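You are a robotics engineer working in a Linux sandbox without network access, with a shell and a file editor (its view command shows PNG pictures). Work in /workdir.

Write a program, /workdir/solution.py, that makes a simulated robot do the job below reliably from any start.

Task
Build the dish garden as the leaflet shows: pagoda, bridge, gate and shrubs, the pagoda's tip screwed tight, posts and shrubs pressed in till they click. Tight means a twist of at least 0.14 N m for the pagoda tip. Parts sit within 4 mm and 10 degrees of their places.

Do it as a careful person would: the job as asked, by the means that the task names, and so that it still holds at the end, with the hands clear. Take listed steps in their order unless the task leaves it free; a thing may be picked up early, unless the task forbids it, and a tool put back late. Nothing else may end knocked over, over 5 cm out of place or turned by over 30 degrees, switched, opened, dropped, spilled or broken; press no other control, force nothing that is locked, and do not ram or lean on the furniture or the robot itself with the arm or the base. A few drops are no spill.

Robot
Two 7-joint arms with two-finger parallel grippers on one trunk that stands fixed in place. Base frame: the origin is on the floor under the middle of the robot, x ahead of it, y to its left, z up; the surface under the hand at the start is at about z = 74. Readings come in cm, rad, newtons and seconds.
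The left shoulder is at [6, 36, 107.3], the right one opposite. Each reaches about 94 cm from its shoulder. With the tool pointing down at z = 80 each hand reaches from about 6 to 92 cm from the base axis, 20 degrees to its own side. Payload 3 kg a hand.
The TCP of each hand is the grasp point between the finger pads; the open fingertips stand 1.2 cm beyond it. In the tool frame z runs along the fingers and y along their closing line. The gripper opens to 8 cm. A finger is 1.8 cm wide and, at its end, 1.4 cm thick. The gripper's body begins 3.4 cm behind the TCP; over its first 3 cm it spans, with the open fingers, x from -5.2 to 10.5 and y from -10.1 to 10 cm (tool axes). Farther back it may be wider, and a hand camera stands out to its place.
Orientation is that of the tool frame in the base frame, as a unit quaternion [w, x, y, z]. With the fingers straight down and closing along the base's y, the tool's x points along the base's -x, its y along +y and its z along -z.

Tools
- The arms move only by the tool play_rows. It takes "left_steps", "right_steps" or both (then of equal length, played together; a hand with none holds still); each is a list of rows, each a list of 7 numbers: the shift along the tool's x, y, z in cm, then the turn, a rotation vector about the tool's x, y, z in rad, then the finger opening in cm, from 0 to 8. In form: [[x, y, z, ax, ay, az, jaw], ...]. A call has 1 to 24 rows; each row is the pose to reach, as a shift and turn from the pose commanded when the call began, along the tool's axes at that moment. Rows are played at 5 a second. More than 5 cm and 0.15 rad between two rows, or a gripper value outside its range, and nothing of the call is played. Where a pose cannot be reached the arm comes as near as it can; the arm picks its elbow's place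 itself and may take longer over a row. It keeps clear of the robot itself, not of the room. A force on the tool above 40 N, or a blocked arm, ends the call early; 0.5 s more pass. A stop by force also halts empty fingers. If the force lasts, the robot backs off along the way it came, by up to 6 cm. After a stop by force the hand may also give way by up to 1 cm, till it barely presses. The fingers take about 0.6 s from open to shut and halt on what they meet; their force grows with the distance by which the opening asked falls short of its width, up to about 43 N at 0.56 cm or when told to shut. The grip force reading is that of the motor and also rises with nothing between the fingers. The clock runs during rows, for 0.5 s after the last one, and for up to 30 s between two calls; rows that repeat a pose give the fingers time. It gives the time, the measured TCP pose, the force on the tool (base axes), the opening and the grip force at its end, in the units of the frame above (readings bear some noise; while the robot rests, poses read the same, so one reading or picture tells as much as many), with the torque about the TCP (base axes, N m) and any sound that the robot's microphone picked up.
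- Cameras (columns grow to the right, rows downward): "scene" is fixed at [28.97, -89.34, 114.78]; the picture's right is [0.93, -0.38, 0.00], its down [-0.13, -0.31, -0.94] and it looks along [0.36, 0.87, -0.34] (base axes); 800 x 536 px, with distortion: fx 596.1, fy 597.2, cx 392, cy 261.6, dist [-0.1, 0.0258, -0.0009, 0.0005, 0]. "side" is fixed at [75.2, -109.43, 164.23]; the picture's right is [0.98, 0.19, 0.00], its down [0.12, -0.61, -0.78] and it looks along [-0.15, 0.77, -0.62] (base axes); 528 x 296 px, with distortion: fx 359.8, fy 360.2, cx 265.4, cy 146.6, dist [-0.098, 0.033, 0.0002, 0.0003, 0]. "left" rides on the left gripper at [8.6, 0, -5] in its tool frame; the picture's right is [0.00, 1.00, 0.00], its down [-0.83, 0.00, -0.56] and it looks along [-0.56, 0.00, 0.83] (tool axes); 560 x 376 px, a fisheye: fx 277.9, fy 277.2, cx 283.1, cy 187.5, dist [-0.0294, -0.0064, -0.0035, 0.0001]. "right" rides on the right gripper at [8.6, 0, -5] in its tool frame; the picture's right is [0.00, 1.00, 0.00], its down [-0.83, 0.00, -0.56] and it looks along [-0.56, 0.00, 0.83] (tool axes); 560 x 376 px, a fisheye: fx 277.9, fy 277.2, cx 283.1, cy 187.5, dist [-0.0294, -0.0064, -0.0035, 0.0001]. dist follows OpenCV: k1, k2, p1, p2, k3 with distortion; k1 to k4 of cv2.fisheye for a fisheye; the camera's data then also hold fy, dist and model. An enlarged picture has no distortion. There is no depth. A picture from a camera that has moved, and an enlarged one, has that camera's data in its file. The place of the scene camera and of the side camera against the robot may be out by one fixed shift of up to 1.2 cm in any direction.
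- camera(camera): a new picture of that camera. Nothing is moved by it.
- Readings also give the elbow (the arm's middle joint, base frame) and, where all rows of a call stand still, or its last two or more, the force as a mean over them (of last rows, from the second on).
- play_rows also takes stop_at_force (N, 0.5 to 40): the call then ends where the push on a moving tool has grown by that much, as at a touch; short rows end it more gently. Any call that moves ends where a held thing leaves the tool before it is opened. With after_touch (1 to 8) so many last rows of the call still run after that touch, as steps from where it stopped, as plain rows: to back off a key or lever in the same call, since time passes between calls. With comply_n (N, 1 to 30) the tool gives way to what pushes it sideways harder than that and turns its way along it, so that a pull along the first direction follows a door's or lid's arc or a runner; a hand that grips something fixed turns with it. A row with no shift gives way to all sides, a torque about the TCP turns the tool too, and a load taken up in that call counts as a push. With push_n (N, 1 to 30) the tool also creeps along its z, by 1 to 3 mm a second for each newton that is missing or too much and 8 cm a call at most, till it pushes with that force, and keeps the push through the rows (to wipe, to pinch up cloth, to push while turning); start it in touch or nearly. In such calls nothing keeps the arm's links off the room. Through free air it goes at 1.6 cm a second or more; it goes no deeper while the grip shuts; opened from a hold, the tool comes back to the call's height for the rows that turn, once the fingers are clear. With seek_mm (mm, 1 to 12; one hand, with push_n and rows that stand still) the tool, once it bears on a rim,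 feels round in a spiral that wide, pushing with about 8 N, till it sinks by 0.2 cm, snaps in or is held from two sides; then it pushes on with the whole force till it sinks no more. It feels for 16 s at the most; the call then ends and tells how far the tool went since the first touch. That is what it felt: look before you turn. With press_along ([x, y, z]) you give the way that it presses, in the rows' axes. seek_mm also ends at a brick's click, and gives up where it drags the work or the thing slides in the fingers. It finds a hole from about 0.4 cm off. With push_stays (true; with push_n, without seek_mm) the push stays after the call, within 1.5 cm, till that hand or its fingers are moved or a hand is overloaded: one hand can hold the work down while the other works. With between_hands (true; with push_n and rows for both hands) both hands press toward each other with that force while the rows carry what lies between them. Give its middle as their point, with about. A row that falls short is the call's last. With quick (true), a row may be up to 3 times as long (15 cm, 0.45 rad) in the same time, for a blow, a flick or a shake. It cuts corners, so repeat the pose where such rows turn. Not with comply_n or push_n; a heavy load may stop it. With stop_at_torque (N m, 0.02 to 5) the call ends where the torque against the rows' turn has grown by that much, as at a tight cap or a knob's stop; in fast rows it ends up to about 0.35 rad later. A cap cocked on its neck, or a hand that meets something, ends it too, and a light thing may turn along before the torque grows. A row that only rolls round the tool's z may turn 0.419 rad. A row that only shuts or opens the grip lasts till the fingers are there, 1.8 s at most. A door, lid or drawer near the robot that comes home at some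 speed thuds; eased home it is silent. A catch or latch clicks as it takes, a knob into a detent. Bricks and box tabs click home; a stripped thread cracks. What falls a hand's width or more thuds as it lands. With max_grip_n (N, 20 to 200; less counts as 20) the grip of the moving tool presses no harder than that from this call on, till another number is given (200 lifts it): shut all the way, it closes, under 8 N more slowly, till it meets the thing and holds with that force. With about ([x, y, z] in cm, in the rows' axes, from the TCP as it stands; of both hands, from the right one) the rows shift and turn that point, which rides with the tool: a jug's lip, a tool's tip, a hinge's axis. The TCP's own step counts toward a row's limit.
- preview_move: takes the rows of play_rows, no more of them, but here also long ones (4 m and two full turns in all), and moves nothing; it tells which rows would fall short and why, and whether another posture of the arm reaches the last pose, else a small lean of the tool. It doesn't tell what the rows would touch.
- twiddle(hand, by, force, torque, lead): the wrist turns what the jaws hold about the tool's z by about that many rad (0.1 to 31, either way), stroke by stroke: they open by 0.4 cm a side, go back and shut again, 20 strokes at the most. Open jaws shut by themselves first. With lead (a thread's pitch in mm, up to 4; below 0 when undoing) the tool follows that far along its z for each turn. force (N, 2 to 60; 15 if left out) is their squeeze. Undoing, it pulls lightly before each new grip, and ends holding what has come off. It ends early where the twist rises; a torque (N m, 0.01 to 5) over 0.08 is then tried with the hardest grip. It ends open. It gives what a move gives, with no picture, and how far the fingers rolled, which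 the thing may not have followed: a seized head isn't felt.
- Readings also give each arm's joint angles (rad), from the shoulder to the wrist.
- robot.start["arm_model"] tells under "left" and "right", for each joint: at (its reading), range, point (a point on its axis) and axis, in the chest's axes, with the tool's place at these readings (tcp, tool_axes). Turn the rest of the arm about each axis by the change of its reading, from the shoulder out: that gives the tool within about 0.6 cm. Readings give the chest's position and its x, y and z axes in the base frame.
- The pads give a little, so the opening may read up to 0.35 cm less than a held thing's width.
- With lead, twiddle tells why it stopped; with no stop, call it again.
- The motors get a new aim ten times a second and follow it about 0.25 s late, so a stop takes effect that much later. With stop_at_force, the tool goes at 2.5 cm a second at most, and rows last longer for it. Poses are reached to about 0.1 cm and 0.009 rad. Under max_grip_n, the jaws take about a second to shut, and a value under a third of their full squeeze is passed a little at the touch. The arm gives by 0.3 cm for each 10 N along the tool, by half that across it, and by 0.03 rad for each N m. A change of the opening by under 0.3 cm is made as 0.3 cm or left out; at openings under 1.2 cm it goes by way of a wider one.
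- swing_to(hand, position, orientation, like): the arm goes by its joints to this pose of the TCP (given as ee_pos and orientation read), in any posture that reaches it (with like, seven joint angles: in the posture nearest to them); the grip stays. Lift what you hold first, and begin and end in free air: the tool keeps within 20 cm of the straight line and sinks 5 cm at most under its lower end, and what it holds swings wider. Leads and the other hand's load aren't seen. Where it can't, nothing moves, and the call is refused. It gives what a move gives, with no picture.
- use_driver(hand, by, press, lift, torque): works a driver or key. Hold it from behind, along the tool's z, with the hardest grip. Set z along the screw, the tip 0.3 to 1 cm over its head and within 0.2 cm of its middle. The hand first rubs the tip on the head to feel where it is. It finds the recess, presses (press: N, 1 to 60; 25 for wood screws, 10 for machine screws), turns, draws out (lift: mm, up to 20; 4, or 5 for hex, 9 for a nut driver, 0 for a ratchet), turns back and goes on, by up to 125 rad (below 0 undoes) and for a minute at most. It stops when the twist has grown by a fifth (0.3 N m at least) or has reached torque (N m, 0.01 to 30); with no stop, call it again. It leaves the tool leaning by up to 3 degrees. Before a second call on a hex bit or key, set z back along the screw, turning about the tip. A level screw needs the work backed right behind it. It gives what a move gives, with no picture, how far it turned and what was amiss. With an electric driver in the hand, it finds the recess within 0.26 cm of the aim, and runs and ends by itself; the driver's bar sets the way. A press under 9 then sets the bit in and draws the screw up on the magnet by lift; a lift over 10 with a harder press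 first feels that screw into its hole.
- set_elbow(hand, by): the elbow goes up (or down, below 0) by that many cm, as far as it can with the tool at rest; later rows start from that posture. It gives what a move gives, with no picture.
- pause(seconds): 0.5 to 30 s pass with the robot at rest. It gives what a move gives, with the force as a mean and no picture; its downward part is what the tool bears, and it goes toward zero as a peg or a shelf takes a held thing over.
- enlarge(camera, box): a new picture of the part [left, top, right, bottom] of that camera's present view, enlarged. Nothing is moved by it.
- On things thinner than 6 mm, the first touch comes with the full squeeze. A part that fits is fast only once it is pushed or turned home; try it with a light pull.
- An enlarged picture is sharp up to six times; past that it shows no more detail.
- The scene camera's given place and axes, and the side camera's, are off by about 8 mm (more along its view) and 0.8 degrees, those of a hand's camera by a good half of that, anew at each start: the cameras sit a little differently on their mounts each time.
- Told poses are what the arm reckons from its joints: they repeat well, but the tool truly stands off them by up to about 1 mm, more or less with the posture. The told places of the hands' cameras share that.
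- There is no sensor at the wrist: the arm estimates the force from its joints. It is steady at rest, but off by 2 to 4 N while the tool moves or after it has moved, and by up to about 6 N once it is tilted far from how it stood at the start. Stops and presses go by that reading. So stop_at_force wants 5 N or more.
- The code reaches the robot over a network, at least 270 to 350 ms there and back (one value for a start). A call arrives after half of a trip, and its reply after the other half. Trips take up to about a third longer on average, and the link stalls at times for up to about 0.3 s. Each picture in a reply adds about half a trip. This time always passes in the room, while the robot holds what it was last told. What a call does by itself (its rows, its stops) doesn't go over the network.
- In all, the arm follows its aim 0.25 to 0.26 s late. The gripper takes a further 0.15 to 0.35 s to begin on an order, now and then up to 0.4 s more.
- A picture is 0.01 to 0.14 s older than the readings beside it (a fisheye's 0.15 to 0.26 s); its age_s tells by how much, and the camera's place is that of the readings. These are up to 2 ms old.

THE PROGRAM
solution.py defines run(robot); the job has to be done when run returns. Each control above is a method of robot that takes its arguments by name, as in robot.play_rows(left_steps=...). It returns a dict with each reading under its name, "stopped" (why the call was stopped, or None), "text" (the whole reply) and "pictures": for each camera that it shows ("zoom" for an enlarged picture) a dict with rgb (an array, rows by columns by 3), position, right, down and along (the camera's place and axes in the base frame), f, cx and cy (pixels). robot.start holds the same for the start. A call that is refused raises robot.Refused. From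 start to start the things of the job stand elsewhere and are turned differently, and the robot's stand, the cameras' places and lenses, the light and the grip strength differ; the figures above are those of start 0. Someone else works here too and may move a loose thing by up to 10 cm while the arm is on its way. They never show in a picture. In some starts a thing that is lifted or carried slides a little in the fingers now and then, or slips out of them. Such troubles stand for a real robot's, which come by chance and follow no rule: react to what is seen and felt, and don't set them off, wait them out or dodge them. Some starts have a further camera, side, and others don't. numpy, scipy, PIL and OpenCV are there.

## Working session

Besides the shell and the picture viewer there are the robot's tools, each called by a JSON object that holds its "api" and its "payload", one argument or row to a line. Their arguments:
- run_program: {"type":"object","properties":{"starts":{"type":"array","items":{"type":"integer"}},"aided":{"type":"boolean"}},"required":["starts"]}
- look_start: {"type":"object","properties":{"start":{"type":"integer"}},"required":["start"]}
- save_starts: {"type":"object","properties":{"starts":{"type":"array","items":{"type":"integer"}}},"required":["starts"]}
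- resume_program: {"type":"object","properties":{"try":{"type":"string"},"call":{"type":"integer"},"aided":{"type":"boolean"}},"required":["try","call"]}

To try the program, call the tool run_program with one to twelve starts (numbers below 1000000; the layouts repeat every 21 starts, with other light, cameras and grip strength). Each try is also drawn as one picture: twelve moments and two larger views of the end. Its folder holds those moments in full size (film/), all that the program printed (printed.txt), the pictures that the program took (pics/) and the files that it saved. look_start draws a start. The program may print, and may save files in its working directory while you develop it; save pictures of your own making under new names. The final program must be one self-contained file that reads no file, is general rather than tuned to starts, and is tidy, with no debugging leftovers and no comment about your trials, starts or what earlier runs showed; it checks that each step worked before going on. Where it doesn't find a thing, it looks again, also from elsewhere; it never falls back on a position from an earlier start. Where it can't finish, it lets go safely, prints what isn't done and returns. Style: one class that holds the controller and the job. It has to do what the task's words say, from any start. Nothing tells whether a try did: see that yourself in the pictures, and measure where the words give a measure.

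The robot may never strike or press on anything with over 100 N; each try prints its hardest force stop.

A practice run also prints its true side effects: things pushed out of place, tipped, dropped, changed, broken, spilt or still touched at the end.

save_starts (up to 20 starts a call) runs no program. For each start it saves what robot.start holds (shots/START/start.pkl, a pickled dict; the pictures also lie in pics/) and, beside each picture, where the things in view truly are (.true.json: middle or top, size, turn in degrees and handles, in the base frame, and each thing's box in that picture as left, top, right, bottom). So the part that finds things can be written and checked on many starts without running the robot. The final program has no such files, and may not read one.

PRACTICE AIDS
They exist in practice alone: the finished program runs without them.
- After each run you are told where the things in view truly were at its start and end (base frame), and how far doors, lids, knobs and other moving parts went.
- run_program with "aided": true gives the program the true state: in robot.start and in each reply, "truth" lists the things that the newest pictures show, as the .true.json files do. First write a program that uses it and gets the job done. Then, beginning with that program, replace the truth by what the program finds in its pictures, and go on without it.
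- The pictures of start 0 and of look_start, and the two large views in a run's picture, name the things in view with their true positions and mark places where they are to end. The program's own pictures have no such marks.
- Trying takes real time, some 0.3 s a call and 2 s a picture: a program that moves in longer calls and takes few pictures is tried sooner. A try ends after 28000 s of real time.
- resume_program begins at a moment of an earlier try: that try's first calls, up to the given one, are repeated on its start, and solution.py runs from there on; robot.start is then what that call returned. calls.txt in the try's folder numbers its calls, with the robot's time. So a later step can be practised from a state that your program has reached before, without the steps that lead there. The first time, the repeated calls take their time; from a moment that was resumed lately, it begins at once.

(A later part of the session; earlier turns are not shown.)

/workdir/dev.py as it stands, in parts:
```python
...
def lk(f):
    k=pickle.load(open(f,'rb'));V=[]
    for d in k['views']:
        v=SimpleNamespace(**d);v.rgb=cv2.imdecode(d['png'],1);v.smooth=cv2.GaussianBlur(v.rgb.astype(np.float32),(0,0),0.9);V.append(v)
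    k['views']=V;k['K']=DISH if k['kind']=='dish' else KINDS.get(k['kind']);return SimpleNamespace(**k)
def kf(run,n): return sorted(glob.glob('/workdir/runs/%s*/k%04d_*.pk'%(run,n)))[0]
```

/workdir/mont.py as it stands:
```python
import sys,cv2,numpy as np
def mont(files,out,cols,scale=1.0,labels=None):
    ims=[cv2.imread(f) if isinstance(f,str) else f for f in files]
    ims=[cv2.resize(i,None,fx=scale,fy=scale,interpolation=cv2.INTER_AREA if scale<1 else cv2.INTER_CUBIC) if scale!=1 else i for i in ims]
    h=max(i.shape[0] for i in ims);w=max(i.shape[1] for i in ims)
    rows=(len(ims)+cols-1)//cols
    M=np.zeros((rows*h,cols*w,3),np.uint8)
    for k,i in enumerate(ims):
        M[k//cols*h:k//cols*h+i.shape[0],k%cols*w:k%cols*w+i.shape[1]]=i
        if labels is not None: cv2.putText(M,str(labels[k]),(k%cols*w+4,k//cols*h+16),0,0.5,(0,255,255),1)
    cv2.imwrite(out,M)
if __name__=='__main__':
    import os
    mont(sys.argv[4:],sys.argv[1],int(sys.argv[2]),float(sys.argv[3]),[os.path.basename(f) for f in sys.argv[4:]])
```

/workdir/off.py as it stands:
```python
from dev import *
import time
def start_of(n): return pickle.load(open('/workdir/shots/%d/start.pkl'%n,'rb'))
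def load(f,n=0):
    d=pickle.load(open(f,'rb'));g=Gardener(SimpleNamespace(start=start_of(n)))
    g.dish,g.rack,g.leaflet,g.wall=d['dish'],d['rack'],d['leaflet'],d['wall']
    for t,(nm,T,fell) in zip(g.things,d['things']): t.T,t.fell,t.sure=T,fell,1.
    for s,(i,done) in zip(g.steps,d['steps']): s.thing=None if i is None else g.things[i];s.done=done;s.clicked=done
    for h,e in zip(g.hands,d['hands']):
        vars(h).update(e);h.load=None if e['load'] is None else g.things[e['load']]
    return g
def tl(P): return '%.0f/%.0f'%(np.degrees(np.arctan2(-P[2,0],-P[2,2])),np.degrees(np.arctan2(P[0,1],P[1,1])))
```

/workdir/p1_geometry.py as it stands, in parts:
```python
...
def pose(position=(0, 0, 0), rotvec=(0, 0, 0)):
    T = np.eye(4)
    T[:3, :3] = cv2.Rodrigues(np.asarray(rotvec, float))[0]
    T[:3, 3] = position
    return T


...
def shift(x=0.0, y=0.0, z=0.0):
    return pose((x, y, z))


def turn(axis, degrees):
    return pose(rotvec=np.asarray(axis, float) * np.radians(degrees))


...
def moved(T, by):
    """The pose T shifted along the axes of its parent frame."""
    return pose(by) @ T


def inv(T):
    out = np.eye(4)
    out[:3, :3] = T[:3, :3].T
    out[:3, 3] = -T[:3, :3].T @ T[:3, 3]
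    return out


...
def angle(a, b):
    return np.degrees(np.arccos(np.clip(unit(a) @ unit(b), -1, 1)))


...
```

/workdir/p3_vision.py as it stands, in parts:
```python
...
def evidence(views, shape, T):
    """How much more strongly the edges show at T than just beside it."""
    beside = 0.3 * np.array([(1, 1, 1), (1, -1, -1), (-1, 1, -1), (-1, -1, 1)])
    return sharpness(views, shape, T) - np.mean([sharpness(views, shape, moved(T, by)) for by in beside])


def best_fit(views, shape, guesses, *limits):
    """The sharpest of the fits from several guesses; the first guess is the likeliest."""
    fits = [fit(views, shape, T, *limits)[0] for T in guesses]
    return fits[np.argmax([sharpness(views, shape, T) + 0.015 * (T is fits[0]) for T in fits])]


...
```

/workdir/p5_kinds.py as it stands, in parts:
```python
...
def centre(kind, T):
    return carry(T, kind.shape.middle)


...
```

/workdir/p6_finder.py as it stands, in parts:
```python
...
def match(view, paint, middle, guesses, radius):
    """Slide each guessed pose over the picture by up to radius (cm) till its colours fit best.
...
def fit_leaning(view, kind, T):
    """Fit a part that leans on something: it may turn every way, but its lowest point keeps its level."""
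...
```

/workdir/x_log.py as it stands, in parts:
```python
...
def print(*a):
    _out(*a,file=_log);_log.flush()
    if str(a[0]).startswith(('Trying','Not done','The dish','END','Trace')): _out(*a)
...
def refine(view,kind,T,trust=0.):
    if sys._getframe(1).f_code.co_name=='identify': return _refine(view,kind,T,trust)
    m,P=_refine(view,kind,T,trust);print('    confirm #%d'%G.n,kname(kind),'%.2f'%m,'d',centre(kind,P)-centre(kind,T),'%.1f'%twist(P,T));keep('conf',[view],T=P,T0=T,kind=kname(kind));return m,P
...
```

```bash
cd /workdir && cat lg.sh x_log.py && ./lg.sh 048_start137 "== #29[0-9]" "== #39[0-9]" "zzzz" 120
```

```text
#!/bin/bash
# lg.sh RUN from to [filter-out]
grep -v "ident #" runs/$1/log.txt | sed 's/np.float64//g; s/  */ /g; s/\[ /[/g; s/ \]/]/g; s/\([[ -]\)0\.\([0-9]\)/\1.\2/g' | sed -n "/$2/,/$3/p" | grep -vE "${4:-^XXX}" | cut -c1-150 | head -${5:-60}
import sys,pickle,time,traceback,copy,os
np.set_printoptions(suppress=True,precision=2,linewidth=220)
_fit,_identify,_refine,_calibrate=fit,identify,refine,calibrate
G=None
_txt=open('text.txt','w');_out=print;_log=open('log.txt','w')
def print(*a):
    _out(*a,file=_log);_log.flush()
    if str(a[0]).startswith(('Trying','Not done','The dish','END','Trace')): _out(*a)
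def rv(T): return np.degrees(rotvec_of(T))
def slim(v):
    d={k:x for k,x in vars(v).items() if k not in('rgb','smooth','chart')};d['png']=cv2.imencode('.png',v.rgb)[1];return d
def keep(tag,views,**meta):
    pickle.dump(dict(views=[slim(v) for v in views],**meta),open('k%04d_%s.pk'%(G.n,tag.replace(' ','_')),'wb'))
def kname(kind): return next((n for n,k in KINDS.items() if k is kind),'?')
def identify(view,uv,kind,floors,fallen,trust=0.):
    m,T=_identify(view,uv,kind,floors,fallen,trust)
    if trust: print('    reident',kname(kind),'%.2f'%m,*(() if T is None else (centre(kind,T),'tilt %.0f'%angle(T[:3,2],Z))));return m,T
    if m>.45: print('    ident #%d'%G.n,kname(kind),'%.2f'%m,centre(kind,T),'tilt %.0f'%angle(T[:3,2],Z))
    if getattr(G,'idn',0)!=G.n or m>G.idm: G.idn,G.idm=G.n,m;keep('id',[view],T=T,kind=kname(kind),uv=uv,merit=m)
    return m,T
def refine(view,kind,T,trust=0.):
    if sys._getframe(1).f_code.co_name=='identify': return _refine(view,kind,T,trust)
    m,P=_refine(view,kind,T,trust);print('    confirm #%d'%G.n,kname(kind),'%.2f'%m,'d',centre(kind,P)-centre(kind,T),'%.1f'%twist(P,T));keep('conf',[view],T=P,T0=T,kind=kname(kind));return m,P
def calibrate(views,S,shape,T):
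    D,E=_calibrate(views,S,shape,T);s=np.mean(np.concatenate([find_edges(v,shape,D,.04).found for v in views]));print('calib',len(views),'share %.2f'%s,D[:3,3],'%.2f'%yaw_of(D),[np.r_[e[:3,3],rv(e)] for e in E]);keep('cal',views,T=D,kind='dish');return D,E
class Logged(Gardener):
    def __init__(self,robot):
        global G;G=self;self.n=0;self.truth={};self.all=[];self.t0=time.time();super().__init__(robot)
    def call(self,control,**a):
        self.n+=1;r=super().call(control,**a)
        _txt.write('#%d %s %s\n%s\n'%(self.n,control,{k:v for k,v in a.items() if 'steps' not in k},r['text']));_txt.flush()
        for t in r.get('truth',[]):
            c=np.array(t['centre']);L=self.truth.setdefault(t['name'],[])
            if any(h.load and h.load.name.split()[-1]==t['name'].split()[-1] and np.linalg.norm(centre(h.load.kind,h.load.T)-c)<3 for h in self.hands): continue
            if not any(np.linalg.norm(c-o)<.19 for o in L):
                if self.n>25: print('    TRUTH #%d'%self.n,t['name'],c,t['yaw'],t['tilt'])
                L.append(c)
        if control not in('camera','enlarge'):
            h=a.get('hand') or ('left' if 'left_steps' in a else 'right')
            if (r['stopped'] and 'changed by as much' not in r['stopped']) or r.get('heard') or control!='play_rows':
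                print('      #%d'%self.n,h[0],np.array(r[h+'_ee_pos']),'F',np.array(r[h+'_force']),'w',r[h+'_gripper_width'],'|',(r['stopped'] or '').split('): ')[-1].replace('the force on the tool changed by as much as was','stop')[:48].split(' asked')[0],'|',r.get('heard') or '',*[l for l in r['text'].split('\n') if 'went since' in l or 'rolled' in l])
        return r
    def view_of(self,camera,picture,skip):
        v=super().view_of(camera,picture,skip);v.n=self.n;return v
    def play(self,hand,poses,jaw=None,**o):
        ok=super().play(hand,poses,jaw,**o)
        if not ok and not self.reply['stopped'] and 'seek_mm' not in o: print('      LAG #%d'%self.n,hand.name,hand.T[:3,3],'%.2f %.1f'%(gap(hand.T,poses[-1]),twist(hand.T,poses[-1])),hand.joints)
        return ok
    def unwind(self,hand): print('    UNWIND',hand.name,hand.T[:3,3],hand.joints);super().unwind(hand)
    def turn_ahead(self,hand,t): print('    TURN AHEAD',hand.name,hand.T[:3,3],hand.joints);super().turn_ahead(hand,t)
    def survey(self):
        super().survey();f=lambda T:None if T is None else np.r_[T[:2,3],yaw_of(T)]
        print('survey t',self.reply['t'],'dish',f(self.dish),'rack',f(self.rack),'leaflet',f(self.leaflet),'wall',self.wall)
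    def find_parts(self):
        super().find_parts();print('  find_parts #%d'%self.n,[(t.name,t.T is not None and round(t.sure,2)) for t in self.doubtful()]);self.dump('parts')
    def dump(self,tag):
        pickle.dump(dict(last=[t.last for t in self.things],dish=self.dish,rack=self.rack,leaflet=self.leaflet,wall=self.wall,things=[(t.name,t.T,t.fell) for t in self.things],steps=[(next((i for i,t in enumerate(self.things) if t is s.thing),None),s.done) for s in self.steps],
            hands=[dict(T=h.T,joints=h.joints,eye=h.eye,white=h.white,jaw=h.jaw,width=h.width,arm=h.arm,mount=h.mount,firm=h.firm,load=next((i for i,t in enumerate(self.things) if t is h.load),None),grasp=getattr(h,'grasp',None),caught=getattr(h,'caught',None)) for h in self.hands]),open('s%04d_%s.pk'%(self.n,tag),'wb'))
    fails=0;laststep=None
    def advance(self,step):
        self.dump('adv')
        if step is not self.laststep: self.laststep=step;self.fails=0;self.advs=0
        self.advs+=1
        if self.fails>=6 or self.advs>22: raise RuntimeError('debug abort at '+step.name)
        try: super().advance(step)
        except Setback: self.fails+=1;raise
    def plan(self,thing,step):
        t0=time.time();p=super().plan(thing,step);held=any(h.load for h in self.hands)
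        tl=lambda P:'%.0f/%.0f'%(np.degrees(np.arctan2(-P[2,0],-P[2,2])),np.degrees(np.arctan2(P[0,1],P[1,1])))
        print('  ' if held else '== #%d t%.0f '%(self.n,self.reply['t'])+step.name,'plan %.2f'%p.cost,*((p.hand.name,'w%.1f'%p.grip.width,tl(thing.T@p.grip.approach),p.then,tl(p.T),p.T[:3,3] if p.then!='seat' else '','' if p.grip.firm else 'ROUGH') if np.isfinite(p.cost) else ()),'%.1fs'%(time.time()-t0));return p
    def close_views(self,hand,step,thing,T):
        global best_fit
        out=[];bf=best_fit
        def spy(views,shape,B,*a):
            D=bf(views,shape,B,*a);out.append('%s %.2f %s'%(views[0].name[0],evidence(views,shape,D),(D@inv(B[0])@T-T)[:3,3]));return D
        best_fit=spy
        try: V=super().close_views(hand,step,thing,T)
        finally:
            best_fit=bf;print('    reg',' | '.join(out),'ang %.0f'%angle(*[T[:3,3]-(h.T@h.mount)[:3,3] for h in self.hands]))
        self.V=V;self.B=self.base(step)[2];return V
    def measure_held(self,hand,views):
        T0=hand.load.T;g0=hand.grasp;s=super().measure_held(hand,views);k=hand.load.kind;R=hand.T[:3,:3]
        print('    held #%d'%self.n,s,*['%s %.2f'%(v.name[0],evidence([v],k.shape,hand.load.T)) for v in views],'w',hand.width,'d(tool)',(hand.load.T-T0)[:3,3]@R,rv(hand.grasp@inv(g0)));keep('held',views,T=hand.load.T,T0=T0,kind=hand.load.name,tool=hand.T,B=self.B if views is getattr(self,'V',0) else None);return s
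    def lower(self,hand,P,entry):
        n=self.n;h=super().lower(hand,P,entry);print('    lower left %.2f'%h,(hand.T-P)[:2,3],'calls',self.n-n,'F',np.array(self.reply[hand.name+'_force']));return h
    def seek(self,hand,P,*a):
        h=super().seek(hand,P,*a);print('    seek left %.2f'%h,(hand.T-P)[:2,3]);return h
    def press(self,hand):
        T=hand.T;n=self.n;ok=super().press(hand);print('    press',ok,'calls',self.n-n,(hand.T-T)[:3,3]);return ok
    def inspect(self,hand,step,thing):
        global best_fit
        bf=best_fit;got=[]
        def spy(*a): got.append(bf(*a));return got[-1]
        best_fit=spy
        try: R=super().inspect(hand,step,thing)
        finally: best_fit=bf
        T,goal,k=got[-1],self.goal(step),thing.kind
        print('    check #%d'%self.n,R is not None,'ev %.2f'%evidence(self.V,k.shape,T),'fill',*['%.2f'%filled(v,k,T) for v in self.V],centre(k,T)-centre(k,goal),'%.1f'%twist(T,nearest_alike(k,goal,T)));keep('check',self.V,T=T,T0=goal,kind=thing.name,B=self.B);return R
    def withdraw(self,hand):
        n=self.n;super().withdraw(hand);print('    withdraw',hand.name,self.n-n)
    def lose(self,thing,why,fell=False):
        print('    LOSE #%d'%self.n,thing.name,centre(thing.kind,thing.T));super().lose(thing,why,fell)
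def run(robot):
    g=globals().get('Dropper',Logged)(robot)
    try: g.build()
    except RuntimeError as e: print('Trace',e)
    except Exception: print(traceback.format_exc()[-700:].join(['Trace ','']))
    print('END t',g.reply['t'],'calls',g.n,'real %.0f'%(time.time()-g.t0))
== #294 t762 deck plan .50 right w5.0 -15/-50 seat -15/82 .2s
 TRUTH #296 bridge deck [57.9 -18.7 75.2] -130.0 0
 confirm #297 deck .11 d [1.39 -.39 0.] 13.2
 reident deck .24 [56.23 -20.66 75.2] tilt 0
 LOSE #297 deck [51.59 -22.98 75.2]
Trying again: the deck is no longer where it was.
 find_parts #300 []
== #300 t782 deck plan .49 right w5.0 -15/-49 seat -15/82 .4s
 confirm #302 deck 1.00 d [-.05 .04 0.] .0
 TRUTH #306 bridge deck [57.8 -18.7 79.1] -130.0 0
 held #307 True r .59 w 5.0 d(tool) [.08 -.01 -.06] [.02 -.15 0.]
 plan .52 right w5.0 -15/-49 seat -15/82 .0s
 TRUTH #308 bridge deck [67.8 -9.9 83.2] 164.0 9
 DROP #308 deck [67.75 -9.89 83.3]
 TRUTH #309 bridge deck [68.1 -10. 78.7] 164.0 2
 LOSE #310 deck [67.84 -9.96 83.39]
Trying again: the deck slipped out of the fingers.
 find_parts #313 []
== #313 t811 deck plan .77 right w5.0 15/16 seat 15/-98 .4s
 confirm #315 deck .51 d [.01 -.06 0.] .1
 reident deck .69 [67.84 -9.82 79.19] tilt 160
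Trying again: the deck needs another grip.
== #315 t833 deck plan 5.86 left w5.0 0/14 hand over 66/90 [50.29 .52 99.35] 17.4s
 withdraw right 1
 confirm #319 deck .85 d [.04 -.07 -0.] .7
 TRUTH #322 bridge deck [68.1 -9.8 78.9] 167.0 6
 TRUTH #323 bridge deck [68.1 -9.7 82.8] 167.0 6
 held #324 True l .36 w 5.01 d(tool) [.06 .01 .08] [.04 1.6 -.02]
 plan 5.27 left w5.0 -0/13 hand over 60/90 [50.63 .76 98.97] 3.9s
 TRUTH #325 bridge deck [53.9 -1.6 97.9] 143.0 58
 held #329 True l .24 r .15 w 5.0 d(tool) [-.06 .06 .29] [.05 1.12 -.01]
 held #335 False r .08 w 5.0 d(tool) [0. 0. 0.] [0. 0. 0.]
 plan .17 right w5.0 62/-90 seat -42/83 .0s
 TRUTH #337 bridge deck [68.3 -2. 93.6] 146.0 128
 TRUTH #338 bridge deck [79.9 -1.8 80.6] 97.0 167
 reg r .40 [-.01 .06 .03] | l .59 [-.04 .01 -.01] ang 61
 held #340 True r .21 l .19 w 5.0 d(tool) [.03 .1 -.09] [-.11 .92 .12]
 lower left .17 [.06 -.05] calls 3 F [.5 -.9 3.3]
 TRUTH #348 bridge deck [79.9 -1.9 78.4] 97.0 173
 reg r .48 [-0. .04 -.02] | l .61 [-.03 -.01 -.01] ang 58
 check #351 True ev .20 fill .95 .89 [-.07 .07 -.03] 3.2
== #351 t966 railing plan 4.47 left w0.5 0/-89 seat -0/83 2.5s
== #351 t966 railing plan 4.45 left w0.5 15/91 seat 15/83 3.6s
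 confirm #355 railing .99 d [.06 .05 0.] .1
 TRUTH #358 bridge railing [87.6 33.6 78.] -90.0 7
 TRUTH #359 bridge railing [87.6 33.6 82.] -90.0 7
 held #360 True l .69 w .5 d(tool) [.29 -.01 -.17] [-.03 1.46 -.04]
 plan .98 left w0.5 15/90 seat 17/83 .1s
 TRUTH #361 bridge railing [78.1 -2.1 83.1] -83.0 1
 reg l .20 [.03 -.19 .21] | r .01 [.03 -0. .02] ang 119
 held #363 True l .65 w .5 d(tool) [.2 -.03 -.08] [-.03 -.63 -.02]
 lower left 1.57 [.03 .04] calls 2 F [.6 -.9 -.5]
 reg l .17 [.05 -.19 .23] | r .01 [.03 0. .03] ang 117
Trying again: the place for the railing does not show where it was.
 reg r .41 [-.01 -.01 .01] | l .29 [.01 -.02 -.01] ang 98
 check #374 True ev .17 fill .80 .53 [.01 -.27 .21] 6.1
 plan .91 left w0.5 15/83 seat 16/82 .0s
 reg l .20 [-.03 -.09 .09] | r .05 [-.05 .08 .05] ang 118
 held #377 True l .68 w .5 d(tool) [.13 .05 .01] [.04 1.34 0.]
 lower left 1.43 [-.08 -.04] calls 2 F [1.5 -.4 -1.1]
 reg l .18 [-.02 -.1 .11] | r .01 [-.06 .09 .07] ang 118
Trying again: the place for the railing does not show where it was.
 reg r .40 [-.01 -.01 .01] | l .24 [-.01 0. -0.] ang 98
 check #388 False ev .15 fill .88 .52 [-.01 .05 .61] 13.0
 TRUTH #389 bridge railing [43.5 45.4 108.7] .0 15
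 withdraw left 1
 TRUTH #391 bridge railing [82.6 13.1 88.8] -100.0 15
 reg r .41 [-.04 .06 -.06] | l .57 [-.01 .01 0.] ang 81
 check #393 False ev .15 fill .97 .93 [.04 -.13 .19] 5.2
 TRUTH #395 bridge railing [77.2 14. 100.9] -80.0 7
 reg r .40 [-.01 .02 -0.] | l .57 [-.02 -.04 .04] ang 86
 check #397 True ev .21 fill .91 .95 [-.07 .09 .18] 2.2
 plan .97 left w0.5 8/80 seat 17/83 .0s
 TRUTH #399 bridge railing [78.3 -2.4 83.2] -83.0 2
 reg l .19 [-.02 -0. -.01] | r .03 [.03 -.01 .01] ang 119
 held #401 True l .67 w .5 d(tool) [-.03 -.04 -.27] [-.03 -.51 -.02]
 lower left 1.66 [.02 -.03] calls 2 F [1.9 0. -1.4]
 reg l .17 [.03 -.2 .25] | r -.00 [.04 -.01 .02] ang 119
Trying again: the place for the railing does not show where it was.
 reg r .39 [-0. 0. .03] | l .30 [-.01 0. -.03] ang 99
 check #412 False ev .14 fill .87 .50 [.01 .07 .61] 13.0
 TRUTH #413 bridge railing [43.2 45.4 108.4] .0 15
 withdraw left 1
 TRUTH #415 bridge railing [82.8 13.1 88.8] -100.0 15
 reg r .41 [-.03 .06 -.05] | l .56 [-.01 .01 .02] ang 81
 check #417 False ev .14 fill .97 .93 [.04 -.13 .2] 5.2
 reg r .41 [-.01 .04 .02] | l .57 [-.01 -.02 .02] ang 86
 check #421 True ev .21 fill .92 .94 [-.06 .1 .18] 2.2
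 plan 1.43 left w0.5 8/80 seat 17/83 .1s
 TRUTH #423 bridge railing [78.3 -2.5 83.] -83.0 2
 reg l .19 [.02 -.2 .25] | r .03 [.01 0. .01] ang 120
 held #425 True l .66 w .5 d(tool) [.08 -.01 .11] [-0. .22 -.01]
 lower left 1.52 [-.01 .02] calls 2 F [2.1 -1.1 -.1]
 reg l .17 [.03 -.21 .26] | r .01 [.02 -0. .02] ang 118
Trying again: the place for the railing does not show where it was.
 reg r .40 [-.04 .02 .02] | l .30 [-.01 -0. -.03] ang 99
 check #435 False ev .12 fill .88 .52 [.01 .06 .57] 13.6
 TRUTH #436 bridge railing [43.6 45.8 108.3] .0 15
 withdraw left 1
 reg r .42 [-.05 .07 -.04] | l .57 [-.01 .02 -.03] ang 81
 check #440 False ev .14 fill .98 .93 [.03 -.13 .2] 5.2
 TRUTH #442 bridge railing [77.4 14. 101.] -80.0 7
 reg r .39 [.02 .04 .02] | l .57 [-.04 -.04 .03] ang 86
 check #444 True ev .21 fill .89 .94 [-.05 .1 .19] 2.3
 plan .94 left w0.5 8/80 seat 17/83 .0s
 reg l .17 [.02 -.21 .26] | r .04 [.04 0. .03] ang 119
Trying again: the place for the railing does not show where it was.
 reg r .41 [.01 .01 .07] | l .31 [-0. -.01 0.] ang 98
 check #450 False ev .16 fill .91 .58 [-0. .01 .54] 14.1
 TRUTH #451 bridge railing [42.1 43.5 109.2] -83.0 2
 withdraw left 1
 reg r .41 [-.03 .05 -.03] | l .55 [-.03 .01 .01] ang 81
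 check #455 False ev .15 fill .97 .93 [.04 -.13 .2] 5.2
 reg r .40 [-.03 .03 .01] | l .57 [-.04 -.02 .03] ang 86
 check #459 True ev .21 fill .88 .94 [-.05 .1 .17] 2.2
 plan .95 left w0.5 8/80 seat 17/83 .1s
 reg l .18 [.02 -.2 .25] | r .03 [.04 -.01 .02] ang 119
Trying again: the place for the railing does not show where it was.
 reg r .41 [-.01 .01 .05] | l .31 [-.01 0. -.01] ang 97
 check #465 False ev .15 fill .92 .57 [-0. .04 .54] 13.8
```

```bash
cd /workdir && cat zk.py dev.py off.py | head -90; python3 zk.py 048_start137 4 400 7 313 315 319 324 329:0 329:1 335 351:0
```

```text
# zk.py RUN cols size radius n[:viewindex] ... : cropped overlays (part, and base if a state dump is there)
from off import *
run,cols,size,rad=sys.argv[1],int(sys.argv[2]),int(sys.argv[3]),float(sys.argv[4]);ims=[];lab=[]
for a in sys.argv[5:]:
    r=run
    if '@' in a: r,a=a.split('@')
    n,*i=a.split(':');n=int(n);k=lk(kf(r,n))
    st=[f for f in sorted(glob.glob('runs/%s*/s*.pk'%r)) if int(f.split('/s')[-1][:4])<=n]
    for v in ([k.views[int(i[0])]] if i else k.views):
        items=[(k.K.shape,k.T)]
        p=centre(k.K,k.T)-Z*(rad/4);c=project(v,p)[0];s=size/2/(v.fx*rad/np.linalg.norm(p-v.T[:3,3]))
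        g=np.clip(120/np.median(v.rgb),1,2.2);im=overlay(v,items,s,g)
        B=getattr(k,'B',None)
        if B is not None:
            K=KINDS['deck'] if k.kind=='railing' else DISH;v.screens=[place_solid(k.T,q) for q in k.K.shape.solids]
            for q in outline(v,K.shape,B).uv: q=(q+.5)*s-.5;cv2.circle(im,(int(q[0]*16),int(q[1]*16)),14,(255,255,0),-1,cv2.LINE_AA,4)
        im=np.pad(im,((size,size),(size,size),(0,0)));u,w=(c*s+size).astype(int);h=size//2
        ims.append(im[w-h:w+h,u-h:u+h]);lab.append('%d %s'%(n,v.name))
mont(ims,'v/a.png',cols,1,lab)
import pickle,glob,sys,os
for _f in sorted(glob.glob('/workdir/p[0-9]_*.py')): exec(compile(open(_f).read(),_f,'exec'))
from mont import mont
np.set_printoptions(suppress=True,linewidth=160,precision=3)
def lv(f,corr=np.eye(4)):
    z=pickle.load(open(f,'rb')); v=make_view(z,corr); v.z=z
    if 'pose' in z:
        v.tool=np.eye(4); v.tool[:3,3]=z['pose'][0]; v.tool[:3,:3]=z['pose'][1]
    return v
def overlay(view,items,s=1.0,gain=1.0):
    im=np.clip(view.rgb[:,:,::-1]*float(gain),0,255).astype(np.uint8)
    im=cv2.resize(im,None,fx=s,fy=s,interpolation=cv2.INTER_CUBIC)
    for m,T in items:
        e=find_edges(view,m,T,0.04)
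        for i,p in enumerate(e.uv):
            q=(p+0.5)*s-0.5
            cv2.circle(im,(int(q[0]*16),int(q[1]*16)),14,(0,255,0) if e.found[i]>0.5 else (255,0,255),-1,cv2.LINE_AA,4)
    return im
def ortho(view,T,xr,yr,s):
    xs=np.arange(xr[0],xr[1],1/s);ys=np.arange(yr[1],yr[0],-1/s);A,B=np.meshgrid(xs,ys)
    uv=project(view,carry(T,np.c_[A.ravel(),B.ravel(),0*A.ravel()])).reshape(*A.shape,2).astype(np.float32)
    return cv2.remap(np.ascontiguousarray(view.rgb[:,:,::-1]),uv,None,cv2.INTER_CUBIC)
def grid(im,xr,yr,s,st=1,gain=1):
    im=np.clip(im*float(gain),0,255).astype(np.uint8)
    for x in np.arange(np.ceil(xr[0]/st)*st,xr[1],st):
        u=int(round((x-xr[0])*s)); cv2.putText(im,'%g'%x,(u-6,im.shape[0]-4),0,0.4,(0,255,255),1)
        for y in np.arange(np.ceil(yr[0]/st)*st,yr[1],st):
            v=int(round((yr[1]-y)*s)); cv2.drawMarker(im,(u,v),(255,255,0),0,5,1)
            cv2.putText(im,'%g'%y,(0,v+4),0,0.4,(0,255,255),1)
    return im
def shapefit(groups,build,par,free,step=0.15,reach=0.2,spread=(2,2,.3,1,1,20),vs=(0.04,0.05),eye=None,quiet=False):
    """groups: list of [views,T]; joint fit of shape params, poses, per view offsets, optional hand-eye (view.hand index)"""
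    par=dict(par); nf=len(free); views=[v for g in groups for v in g[0]]; ne=0 if eye is None else 6*len(eye)
    n=nf+6*len(groups)+6*len(views)+ne
    rad=np.repeat([1,np.pi/180],3)
    prior=np.r_[np.full(nf,1/0.3**2),np.tile(1/(np.array(spread)*rad+1e-6)**2,len(groups)),np.tile(1/(np.repeat(vs,3)*rad)**2,len(views)),np.tile(1/(np.repeat([.4,.4],3)*rad)**2,ne//6)]
    tot=np.zeros(n)
    def pts(par,ref):
        out=[]
        for (e,_),(e0,_) in zip(build(**par),build(**ref)):
            for (a,b,*_),(a0,b0,*_) in zip(e,e0):
                c=max(1,int(np.linalg.norm(b0-a0)/step)); out+=[a+(b-a)*(i+.5)/c for i in range(c)]
        return np.array(out)
    for w in narrowing(reach)+[0.04]*2:
        m=model(build(**par),step); D=[(pts({**par,k:par[k]+1e-3},par)-m.points)/1e-3 for k in free]
        H=np.diag(prior);b=-prior*tot;tot[:nf]=0;b[:nf]=0;vi=0;fo=ex=0;mm=[]
        for gi,g in enumerate(groups):
            for v in g[0]:
                T=g[1];s=find_edges(v,m,T,w);J=np.zeros((len(s.index),n))
                if len(s.index):
                    for k in range(nf): J[:,k]=(s.slope*(D[k][s.index]@T[:3,:3].T)).sum(1)
                    o=nf+6*gi;J[:,o:o+6]=np.c_[s.slope,np.cross(s.points-T[:3,3],s.slope)]
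                    Jc=-np.c_[s.slope@v.T[:3,:3],np.cross(s.points-v.T[:3,3],s.slope)@v.T[:3,:3]]
                    o=nf+6*len(groups)+6*vi;J[:,o:o+6]=Jc
                    if ne: o=n-ne+6*v.hand;J[:,o:o+6]=Jc
                    H+=J.T@(J*s.weight[:,None]);b+=J.T@(s.weight*s.miss);fo+=s.found.sum();ex+=len(s.index);mm+=list(abs(s.miss))
                vi+=1
        d=np.linalg.solve(H,b);tot+=d
        for k in range(nf): par[free[k]]+=d[k]
        for gi,g in enumerate(groups):
            e=d[nf+6*gi:nf+6*gi+6];g[1]=pose(g[1][:3,3]+e[:3],e[3:])@pose(-g[1][:3,3])@g[1]
        for vi,v in enumerate(views):
            e=d[nf+6*len(groups)+6*vi:][:6]+(d[n-ne+6*v.hand:][:6] if ne else 0);v.T=v.T@pose(e[:3],e[3:])
    if not quiet:
        print({k:round(float(par[k]),3) for k in free},'share %.2f med %.2f'%(fo/ex,np.median(mm)))
        for g in groups: print('  pose',g[1][:3,3],np.degrees(rotvec_of(g[1])))
        print('  view rms',np.sqrt((tot[nf+6*len(groups):n-ne].reshape(-1,6)**2).mean(0))/rad)
        if ne: print('  eye',tot[n-ne:].reshape(-1,6)/rad)
    return par,m,(tot[n-ne:].reshape(-1,6) if ne else None)
def lk(f):
    k=pickle.load(open(f,'rb'));V=[]
```

View /workdir/v/a.png

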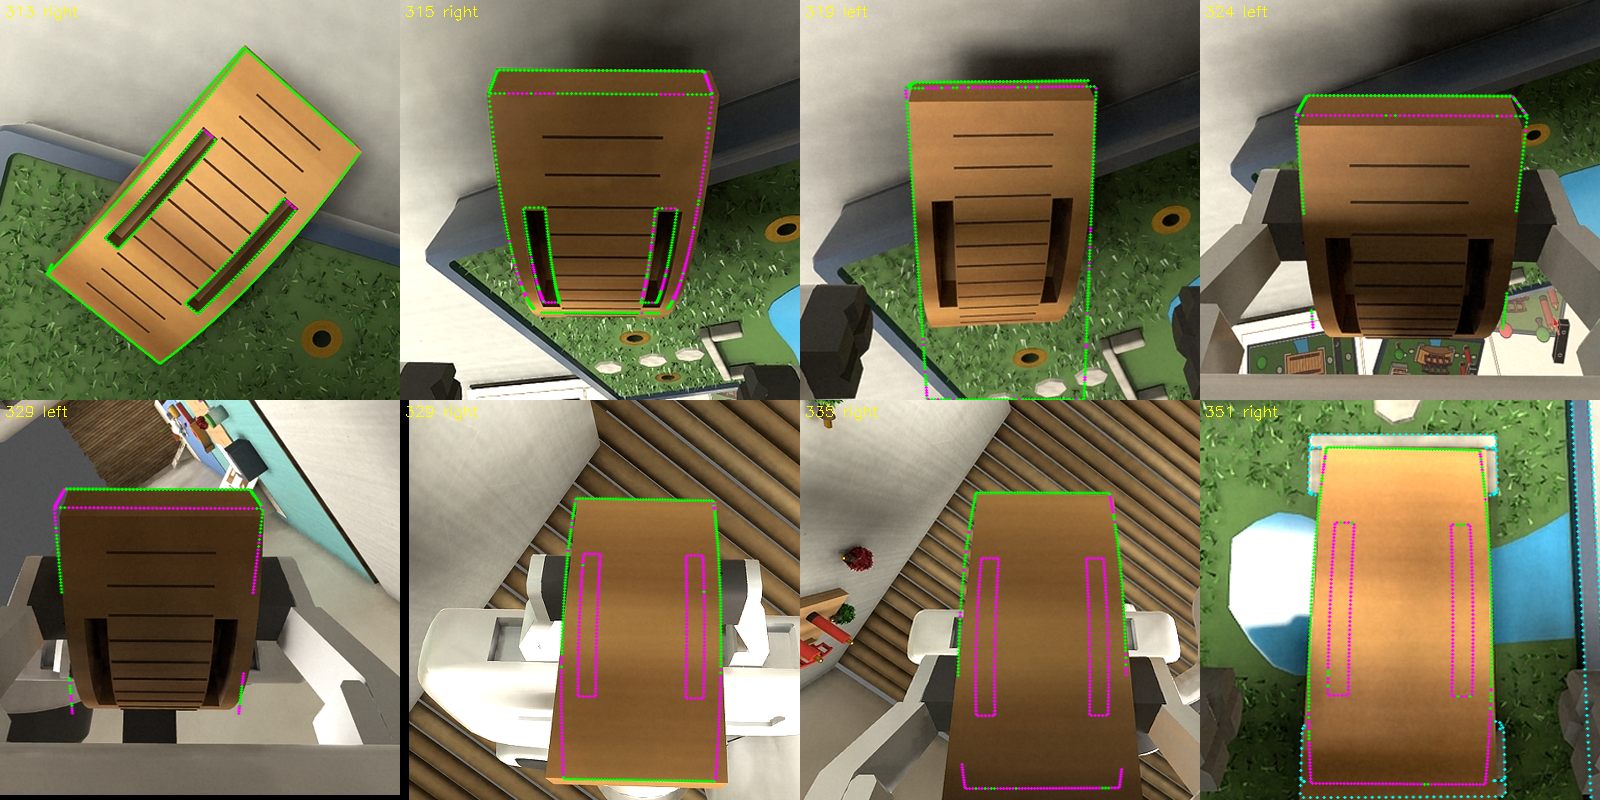

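```bash
cd /workdir && sed -n '/^def find_edges/,$p' p3_vision.py | head -170; sed -n '/^def lk/,$p' dev.py; cat off.py
```

```text
def find_edges(view, shape, T, reach):
    """For each expected edge point, how far off the nearest strong edge lies (reach is in cm)."""
    seen = outline(view, shape, T)
    seen.slope = np.stack([((project(view, seen.points + 0.01 * e) - seen.uv) * seen.normal).sum(1) * 100
                           for e in np.eye(3)], 1)
    seen.miss = seen.weight = seen.found = seen.sharp = np.zeros(len(seen.index))
    if len(seen.index) == 0:
        return seen
    scale = np.linalg.norm(seen.slope, axis=1)
    slack = shape.slack[seen.index] * scale
    window = np.maximum(np.maximum(reach * scale, slack * 1.5), 1.5)
    half = min(2.0 * window.max(), 70)
    offsets = np.linspace(-half, half, 2 * int(half) + 1 if half > 12 else 49)
    line = seen.uv[:, None] + offsets[:, None] * seen.normal[:, None]
    tangent = (seen.normal[:, ::-1] * [1, -1])[:, None]
    profile = sum(sample(view.smooth, line + k * tangent) for k in (-1.5, 0, 1.5)) / 3
    step = offsets[1] - offsets[0]
    level = ndimage.uniform_filter1d(profile.mean(2), 2 * int(8 / step) + 1, axis=1)
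    change = np.linalg.norm(np.gradient(profile, step, axis=1), axis=2)
    strength = change / np.sqrt(level + 10) * EDGE_GAIN
    left, mid, right = change[:, :-2], change[:, 1:-1], change[:, 2:]
    merit = np.sqrt(strength[:, 1:-1]) * np.exp(-0.5 * (offsets[1:-1] / window[:, None]) ** 2)
    best = np.where((mid >= left) & (mid >= right), merit, 0).argmax(1)
    rows = np.arange(len(best))
    l, m, r = left[rows, best], mid[rows, best], right[rows, best]
    seen.miss = offsets[best + 1] + step * np.clip(0.5 * (l - r) / np.minimum(l - 2 * m + r, -1e-6), -1, 1)
    strength = strength[rows, best + 1]
    close = np.abs(seen.miss) < np.maximum(1.3, 0.05 * scale) + slack
    seen.found, seen.sharp = close * strength.clip(0, 1), close * strength ** 2 / (strength ** 2 + 4)
    sure = strength ** 2 / (strength ** 2 + 1) * min(1, 40 / len(best))
    seen.weight = sure / (1 + (seen.miss / (0.5 * window)) ** 2) ** 2 / (1 + (0.03 * scale) ** 2 + slack ** 2)
    return seen


def narrowing(reach):
    return [r for r in (1.2, 0.8, 0.8, 0.5, 0.5, 0.3, 0.3, 0.2, 0.2, 0.12, 0.12, 0.07, 0.07, 0.04, 0.04) if r <= reach]


def fit(views, shape, T, spread, reach=0.3, axes=np.eye(3)):
    """Move a model onto the edges in the views.

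    spread tells how far it may shift (cm) and turn (degrees) along the three given axes. A small
    thing's size in a picture tells little, so each view may put it a bit nearer or farther.
    Returns the pose and the share of its edges that were found.
    """
    prior = 1 / (np.array(spread, float) * np.repeat([1, np.pi / 180], 3) + 1e-6) ** 2
    total, share = np.zeros(6), 0.0
    for window in narrowing(reach):
        middle = carry(T, shape.middle)
        H, b, found, expected = np.diag(prior), -prior * total, 0.0, 0
        for view in views:
            seen = find_edges(view, shape, T, window)
            if len(seen.index):
                J = np.c_[seen.slope @ axes, np.cross(seen.points - middle, seen.slope) @ axes]
                growth = seen.slope @ (middle - view.T[:3, 3]) * 0.05 / shape.radius
                shared = seen.weight * growth / np.sqrt(1 + seen.weight @ growth ** 2)
                H = H + J.T @ (J * seen.weight[:, None]) - np.outer(shared @ J, shared @ J)
                b = b + J.T @ (seen.weight * seen.miss) - (shared @ J) * (shared @ seen.miss)
                worth = np.where(shape.slack[seen.index] > 0, 0.25, 1)
                found, expected = found + worth @ seen.found, expected + worth.sum()
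        step = np.linalg.solve(H, b)
        total += step
        T = pose(middle + axes @ step[:3], axes @ step[3:]) @ pose(-middle) @ T
        share = found / max(expected, 25)
    return T, share


def sharpness(views, shape, T):
    """How strongly the views show a model's crisp edges at T, from 0 to 1."""
    seen = [find_edges(view, shape, T, 0.04) for view in views]
    sharp = np.concatenate([s.sharp[shape.slack[s.index] == 0] for s in seen])
    return sharp.sum() / max(len(sharp), 25)


def evidence(views, shape, T):
    """How much more strongly the edges show at T than just beside it."""
    beside = 0.3 * np.array([(1, 1, 1), (1, -1, -1), (-1, 1, -1), (-1, -1, 1)])
    return sharpness(views, shape, T) - np.mean([sharpness(views, shape, moved(T, by)) for by in beside])


def best_fit(views, shape, guesses, *limits):
    """The sharpest of the fits from several guesses; the first guess is the likeliest."""
    fits = [fit(views, shape, T, *limits)[0] for T in guesses]
    return fits[np.argmax([sharpness(views, shape, T) + 0.015 * (T is fits[0]) for T in fits])]


def round_about(T, axes, by):
    """The pose T, and the same moved either way along the x and y of the pose axes."""
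    return [T] + [moved(T, way * axes[:3, k]) for k in (0, 1) for way in (by, -by)]


def insight(view, shape, T):
    """What a view could tell of a model's shift and turn in its own axes, as a matrix of weights."""
    seen = outline(view, shape, T)
    toward = seen.points - view.T[:3, 3]
    normal = unit(np.cross(shape.along[seen.index] @ T[:3, :3].T, toward))
    worth = np.where(seen.rim, 85, 40) * (shape.slack[seen.index] == 0) / np.linalg.norm(toward, axis=1)
    J = np.c_[normal @ T[:3, :3], np.cross(seen.points - T[:3, 3], normal) @ T[:3, :3]] * worth[:, None]
    return J.T @ J


def edge_maps(view, blur):
    """Edge strength for eight directions, widened so that a coarse search finds it."""
    image = cv2.GaussianBlur(view.smooth, (0, 0), max(0.4 * blur, 0.5))
    gx, gy = (cv2.Sobel(image, cv2.CV_32F, *d) / 8 for d in ((1, 0), (0, 1)))
    norm = EDGE_GAIN * max(0.5 * blur, 1) / np.sqrt(cv2.blur(image.mean(2), (9, 9)) + 10)
    maps = np.array([np.linalg.norm(gx * np.cos(a) + gy * np.sin(a), axis=2) * norm
                     for a in np.arange(8, dtype=np.float32) * np.float32(np.pi / 8)])
    maps = np.maximum(maps - 0.8 * np.roll(maps, 4, 0), 0)
    return np.array([cv2.GaussianBlur(m / (m + 1.5), (0, 0), max(0.5 * blur, 0.5)) for m in maps])


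def search(view, shape, guesses, radius, keep=3):
    """Slide each guessed pose over the picture, level and within radius, and keep the best few."""
    middle = carry(guesses[0], shape.middle)
    scale = view.fx / np.linalg.norm(middle - view.T[:3, 3])
    pitch = max(radius / 8, 1.5 / scale)
    maps = edge_maps(view, pitch * scale)
    grid = np.array([(x, y, 0) for x, y in itertools.product(np.arange(-radius, radius + 1e-6, pitch), repeat=2)])
    slides = project(view, middle + grid) - project(view, middle)
    results = []
    for T in guesses:
        seen = outline(view, shape, T)
        if len(seen.index) < 12:
            continue
        pick = slice(None, None, 1 + len(seen.index) // 160)
        bins = np.round(np.arctan2(seen.normal[pick, 1], seen.normal[pick, 0]) * 8 / np.pi).astype(int) % 8
        uv = np.round(seen.uv[pick] + slides[:, None]).astype(int)
        weights = np.where(seen.rim[pick], 1.0, 0.6)
        values = maps[bins, uv[..., 1].clip(0, maps.shape[1] - 1), uv[..., 0].clip(0, maps.shape[2] - 1)]
        scores = values @ weights / weights.sum()
        results.append((scores.max(), moved(T, grid[scores.argmax()])))
    return [T for _, T in sorted(results, key=lambda r: -r[0])[:keep]]


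def calibrate(views, sightings, shape, T):
    """Fit a model's pose, and each hand camera's place on its mount, to views from several sides.

    sightings are the poses at which the single views show the model. The rows of the state are
    small poses: the model, the two cameras, and each view's own error.
    """
    spread = np.array([(2, 2, 0.03, 0.1, 0.1, 5)] + [(0.5, 0.5, 0.9, 0.5, 0.5, 0.5)] * 2 + [[0.04] * 6] * len(views))
    spread *= np.repeat([1, np.pi / 180], 3)
    state = np.zeros_like(spread)
    for k, (view, seen) in enumerate(zip(views, sightings)):
        error = inv(view.told) @ T @ inv(seen) @ view.T
        state[3 + k] = np.r_[error[:3, 3], rotvec_of(error)]
    for window in narrowing(0.2):
        H, b = np.diag(spread.ravel() ** -2), -(state / spread ** 2).ravel()
        fitted = T @ pose(*state[0].reshape(2, 3))
        for k, view in enumerate(views):
            camera = 1 + HANDS.index(view.name)
            view.T = view.told @ pose(*(state[camera] + state[3 + k]).reshape(2, 3))
            seen = find_edges(view, shape, fitted, window)
            J = np.zeros((len(seen.index), *state.shape))
            for rows, F, sign in (([0], fitted, 1), ([camera, 3 + k], view.T, -1)):
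                levers = np.cross(seen.points - F[:3, 3], seen.slope)
                J[:, rows] = sign * np.c_[seen.slope @ F[:3, :3], levers @ F[:3, :3]][:, None]
            J = J.reshape(len(J), state.size)
            H, b = H + J.T @ (J * seen.weight[:, None]), b + J.T @ (seen.weight * seen.miss)
        state += np.linalg.solve(H, b).reshape(state.shape)
    fitted, *eyes = (pose(*row.reshape(2, 3)) for row in state[:3])
    return T @ fitted, eyes


def make_view(picture, correction=np.eye(4), white=None, name=None):
    T = frame(picture["position"], [picture[k] for k in ("right", "down", "along")])
    rgb = np.asarray(picture["rgb"])
    return SimpleNamespace(T=T @ correction, told=T, rgb=rgb, screens=[], white=white, name=name,
                           smooth=cv2.GaussianBlur(rgb.astype(np.float32), (0, 0), 0.9),
def lk(f):
    k=pickle.load(open(f,'rb'));V=[]
    for d in k['views']:
        v=SimpleNamespace(**d);v.rgb=cv2.imdecode(d['png'],1);v.smooth=cv2.GaussianBlur(v.rgb.astype(np.float32),(0,0),0.9);V.append(v)
    k['views']=V;k['K']=DISH if k['kind']=='dish' else KINDS.get(k['kind']);return SimpleNamespace(**k)
def kf(run,n): return sorted(glob.glob('/workdir/runs/%s*/k%04d_*.pk'%(run,n)))[0]
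from dev import *
import time
def start_of(n): return pickle.load(open('/workdir/shots/%d/start.pkl'%n,'rb'))
def load(f,n=0):
    d=pickle.load(open(f,'rb'));g=Gardener(SimpleNamespace(start=start_of(n)))
    g.dish,g.rack,g.leaflet,g.wall=d['dish'],d['rack'],d['leaflet'],d['wall']
    for t,(nm,T,fell) in zip(g.things,d['things']): t.T,t.fell,t.sure=T,fell,1.
    for s,(i,done) in zip(g.steps,d['steps']): s.thing=None if i is None else g.things[i];s.done=done;s.clicked=done
    for h,e in zip(g.hands,d['hands']):
        vars(h).update(e);h.load=None if e['load'] is None else g.things[e['load']]
    return g
def tl(P): return '%.0f/%.0f'%(np.degrees(np.arctan2(-P[2,0],-P[2,2])),np.degrees(np.arctan2(P[0,1],P[1,1])))
```

```bash
cd /workdir && for r in runs/039_* runs/040_* runs/048_*; do awk '/^== #/{d=($4=="deck")} d&&/ check #/{printf "%s ev %s | ", FILENAME, $5} d&&/ held #/{printf "h %s %s | ", $5,$7} END{print ""}' $r/log.txt | sed 's/runs\///g; s/\/log.txt//g' | cut -c1-200; done
```

```text
h 0.67 5.0 | h 0.60 0.46 | 039_start63 ev 0.64 | 
h 0.53 5.0 | h 0.63 0.48 | 039_start64 ev 0.66 | 
h 0.63 5.02 | h 0.69 0.68 | 039_start65 ev 0.64 | 
h 0.65 5.01 | h 0.54 0.58 | 039_start66 ev 0.60 | 
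h 0.61 5.0 | h 0.51 0.53 | 039_start67 ev 0.54 | 
h 0.53 4.96 | h 0.68 0.55 | 039_start74 ev 0.57 | 
h 0.48 5.02 | h 0.63 0.58 | 039_start75 ev 0.63 | 
h 0.66 5.0 | h 0.54 0.55 | 039_start77 ev 0.64 | 
h 0.72 5.0 | h 0.74 5.0 | h 0.61 0.46 | 040_start84 ev 0.66 | 
h 0.56 5.0 | h 0.59 5.0 | h 0.68 0.62 | 040_start85 ev 0.64 | 
h 0.55 5.0 | h 0.46 5.0 | h 0.57 0.60 | 040_start86 ev 0.61 | 
h 0.54 5.0 | h 0.53 5.0 | h 0.60 0.62 | 040_start89 ev 0.60 | 
h 0.58 4.99 | h 0.57 4.99 | h 0.66 0.47 | 040_start90 ev 0.65 | 
h 0.61 4.99 | h 0.57 4.99 | h 0.56 0.50 | 040_start91 ev 0.48 | 
h 0.49 5.0 | h 0.53 5.03 | h 0.53 0.64 | 040_start92 ev 0.60 | 
h 0.68 4.99 | h 0.58 0.66 | 040_start93 ev 0.56 | 

h 0.67 5.0 | h 0.60 0.44 | 040_start98 ev 0.60 | 
h 0.67 4.99 | h 0.53 0.54 | 048_start129 ev 0.59 | 
h 0.52 4.99 | h 0.55 0.64 | 048_start133 ev 0.55 | 
h 0.61 5.0 | h 0.57 5.0 | h 0.49 0.59 | 048_start135 ev 0.55 | 
h 0.47 4.99 | h 0.46 4.99 | h 0.55 0.66 | 048_start136 ev 0.57 | 
h 0.59 5.0 | h 0.36 5.01 | h 0.24 0.15 | h 0.08 5.0 | h 0.21 0.19 | 048_start137 ev 0.20 | 
h 0.57 5.0 | h 0.56 0.61 | 048_start139 ev 0.61 | 
h 0.61 4.99 | h 0.51 4.99 | h 0.53 0.64 | 048_start141 ev 0.56 | 
h 0.63 5.0 | h 0.64 0.72 | 048_start142 ev 0.65 | 
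h 0.65 4.99 | h 0.63 4.99 | h 0.58 0.71 | 048_start144 ev 0.60 | 
h 0.57 5.0 | h 0.61 0.66 | 048_start146 ev 0.57 | 
```

```bash
cd /workdir && sed -n '/^def lintel_shapes/,/^def dish/p' p2_shapes.py; cat > t51.py <<'E'
from off import *
run='048_start137'
def flipped(kind,T): return T@pose(kind.shape.middle)@turn(X,180)@pose(-kind.shape.middle)
k=lk(kf(run,315));v=k.views[0];K=k.K
g=load('runs/%s/s0313_adv.pk'%run)
t=time.time()
L=fit_leaning(v,K,k.T0);print('lean',refine(v,K,L,.7)[0],angle(L[:3,2],Z),centre(K,L),time.time()-t)
for n in (324,329,335,340):
    k=lk(kf(run,n));H=k.tool;axes=H[:3,:3];T=k.T0
    for name,base in (('plain',T),('flip',flipped(K,T))):
        t=time.time()
        slid=[moved(H@turn(Y,a)@inv(H)@base,-Z*down) for a in (0, 8, -8, 17, -17, 27, -27, 38, -38) for down in (0,.5,1.1,1.7,-1,-2)]+[base@shift(x) for x in (-2,-1.5,-1,-.5,.5,1,1.5,2)]
        far=best_fit(k.views,K.shape,slid,(0.25, 0.12, 0.25, .4, 5, .4), 0.3, axes)
        print(n,name,'%.2f'%evidence(k.views,K.shape,far),centre(K,far),'%.0f'%angle(far[:3,2],Z),'%.1fs'%(time.time()-t))
for n in (351,374,393,397):
    k=lk(kf(run,n));goal=k.T0
    F=flipped(K,goal)
    c=[F@pose(K.shape.middle,Y*np.radians(a))@pose(-K.shape.middle) for a in (0,7,-7)]
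    T=best_fit(k.views,K.shape,c,(0.3, 0.3, 0.3, 4, 4, 4), 0.3);print(n,'%.2f'%evidence(k.views,K.shape,T),'%.2f'%evidence(k.views,K.shape,k.T),centre(K,T),angle(T[:3,2],Z))
E
python3 t51.py
```

```text
def lintel_shapes():
    holes = [drawn(circle(0.363, z, x, sides=16), n) for x in (-3.1, 3.1) for z, n in ((0, -Z), (1.4, Z))]
    return [block(10.4, 2.0, 0, 1.4), *holes]


def dish_shapes():Traceback (most recent call last):
  File "/workdir/t51.py", line 5, in <module>
    g=load('runs/%s/s0313_adv.pk'%run)
  File "/workdir/off.py", line 5, in load
    d=pickle.load(open(f,'rb'));g=Gardener(SimpleNamespace(start=start_of(n)))
                  ~~~~^^^^^^^^
FileNotFoundError: [Errno 2] No such file or directory: 'runs/048_start137/s0313_adv.pk'
```

```bash
cd /workdir && cat > t52.py <<'E'
import glob,re,collections,numpy as np
H=collections.defaultdict(list);C=collections.defaultdict(list)
for f in glob.glob('runs/039_*/log.txt')+glob.glob('runs/040_*/log.txt')+glob.glob('runs/048_*/log.txt'):
    if '137' in f: continue
    name=None
    for l in open(f):
        m=re.match(r'== #\d+ t\d+ ([a-z ]+) plan',l)
        if m: name=m[1]
        m=re.match(r'\s+held #\d+ \w+ (.*) w ',l)
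        if m: H[name].append(np.mean([float(x) for x in m[1].split()[1::2]]))
        m=re.match(r'\s+check #\d+ \w+ ev (\S+)',l)
        if m: C[name].append(float(m[1]))
for n in H: print('%-13s'%n,'held',len(H[n]),np.percentile(H[n],[0,2,10,50]).round(2),' check',len(C[n]),np.percentile(C[n],[0,2,10,50]).round(2))
E
python3 t52.py
```

```text
plinth        held 63 [0.44 0.49 0.53 0.63]  check 26 [0.41 0.42 0.46 0.55]
large roof    held 59 [0.14 0.16 0.27 0.47]  check 26 [0.29 0.3  0.32 0.35]
large storey  held 58 [0.3  0.34 0.42 0.7 ]  check 26 [0.55 0.56 0.58 0.65]
medium roof   held 62 [0.2  0.2  0.23 0.48]  check 26 [0.3  0.3  0.32 0.36]
small storey  held 61 [0.29 0.31 0.5  0.7 ]  check 26 [0.5  0.52 0.55 0.62]
small roof    held 59 [0.31 0.32 0.39 0.46]  check 26 [0.26 0.31 0.37 0.43]
tip           held 71 [-0.03  0.12  0.26  0.55]  check 52 [0.33 0.35 0.48 0.56]
deck          held 63 [0.46 0.46 0.52 0.58]  check 26 [0.48 0.51 0.55 0.6 ]
railing       held 152 [-0.02  0.25  0.32  0.47]  check 48 [0.29 0.29 0.31 0.35]
red shrub     held 79 [-0.06  0.16  0.42  0.66]  check 21 [0.41 0.44 0.5  0.6 ]
green shrub   held 141 [-0.03  0.24  0.42  0.64]  check 42 [0.28 0.3  0.38 0.56]
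post          held 107 [0.05 0.23 0.43 0.56]  check 108 [0.15 0.18 0.22 0.47]
lintel        held 52 [-0.01  0.3   0.52  0.66]  check 21 [0.5  0.51 0.55 0.63]
```

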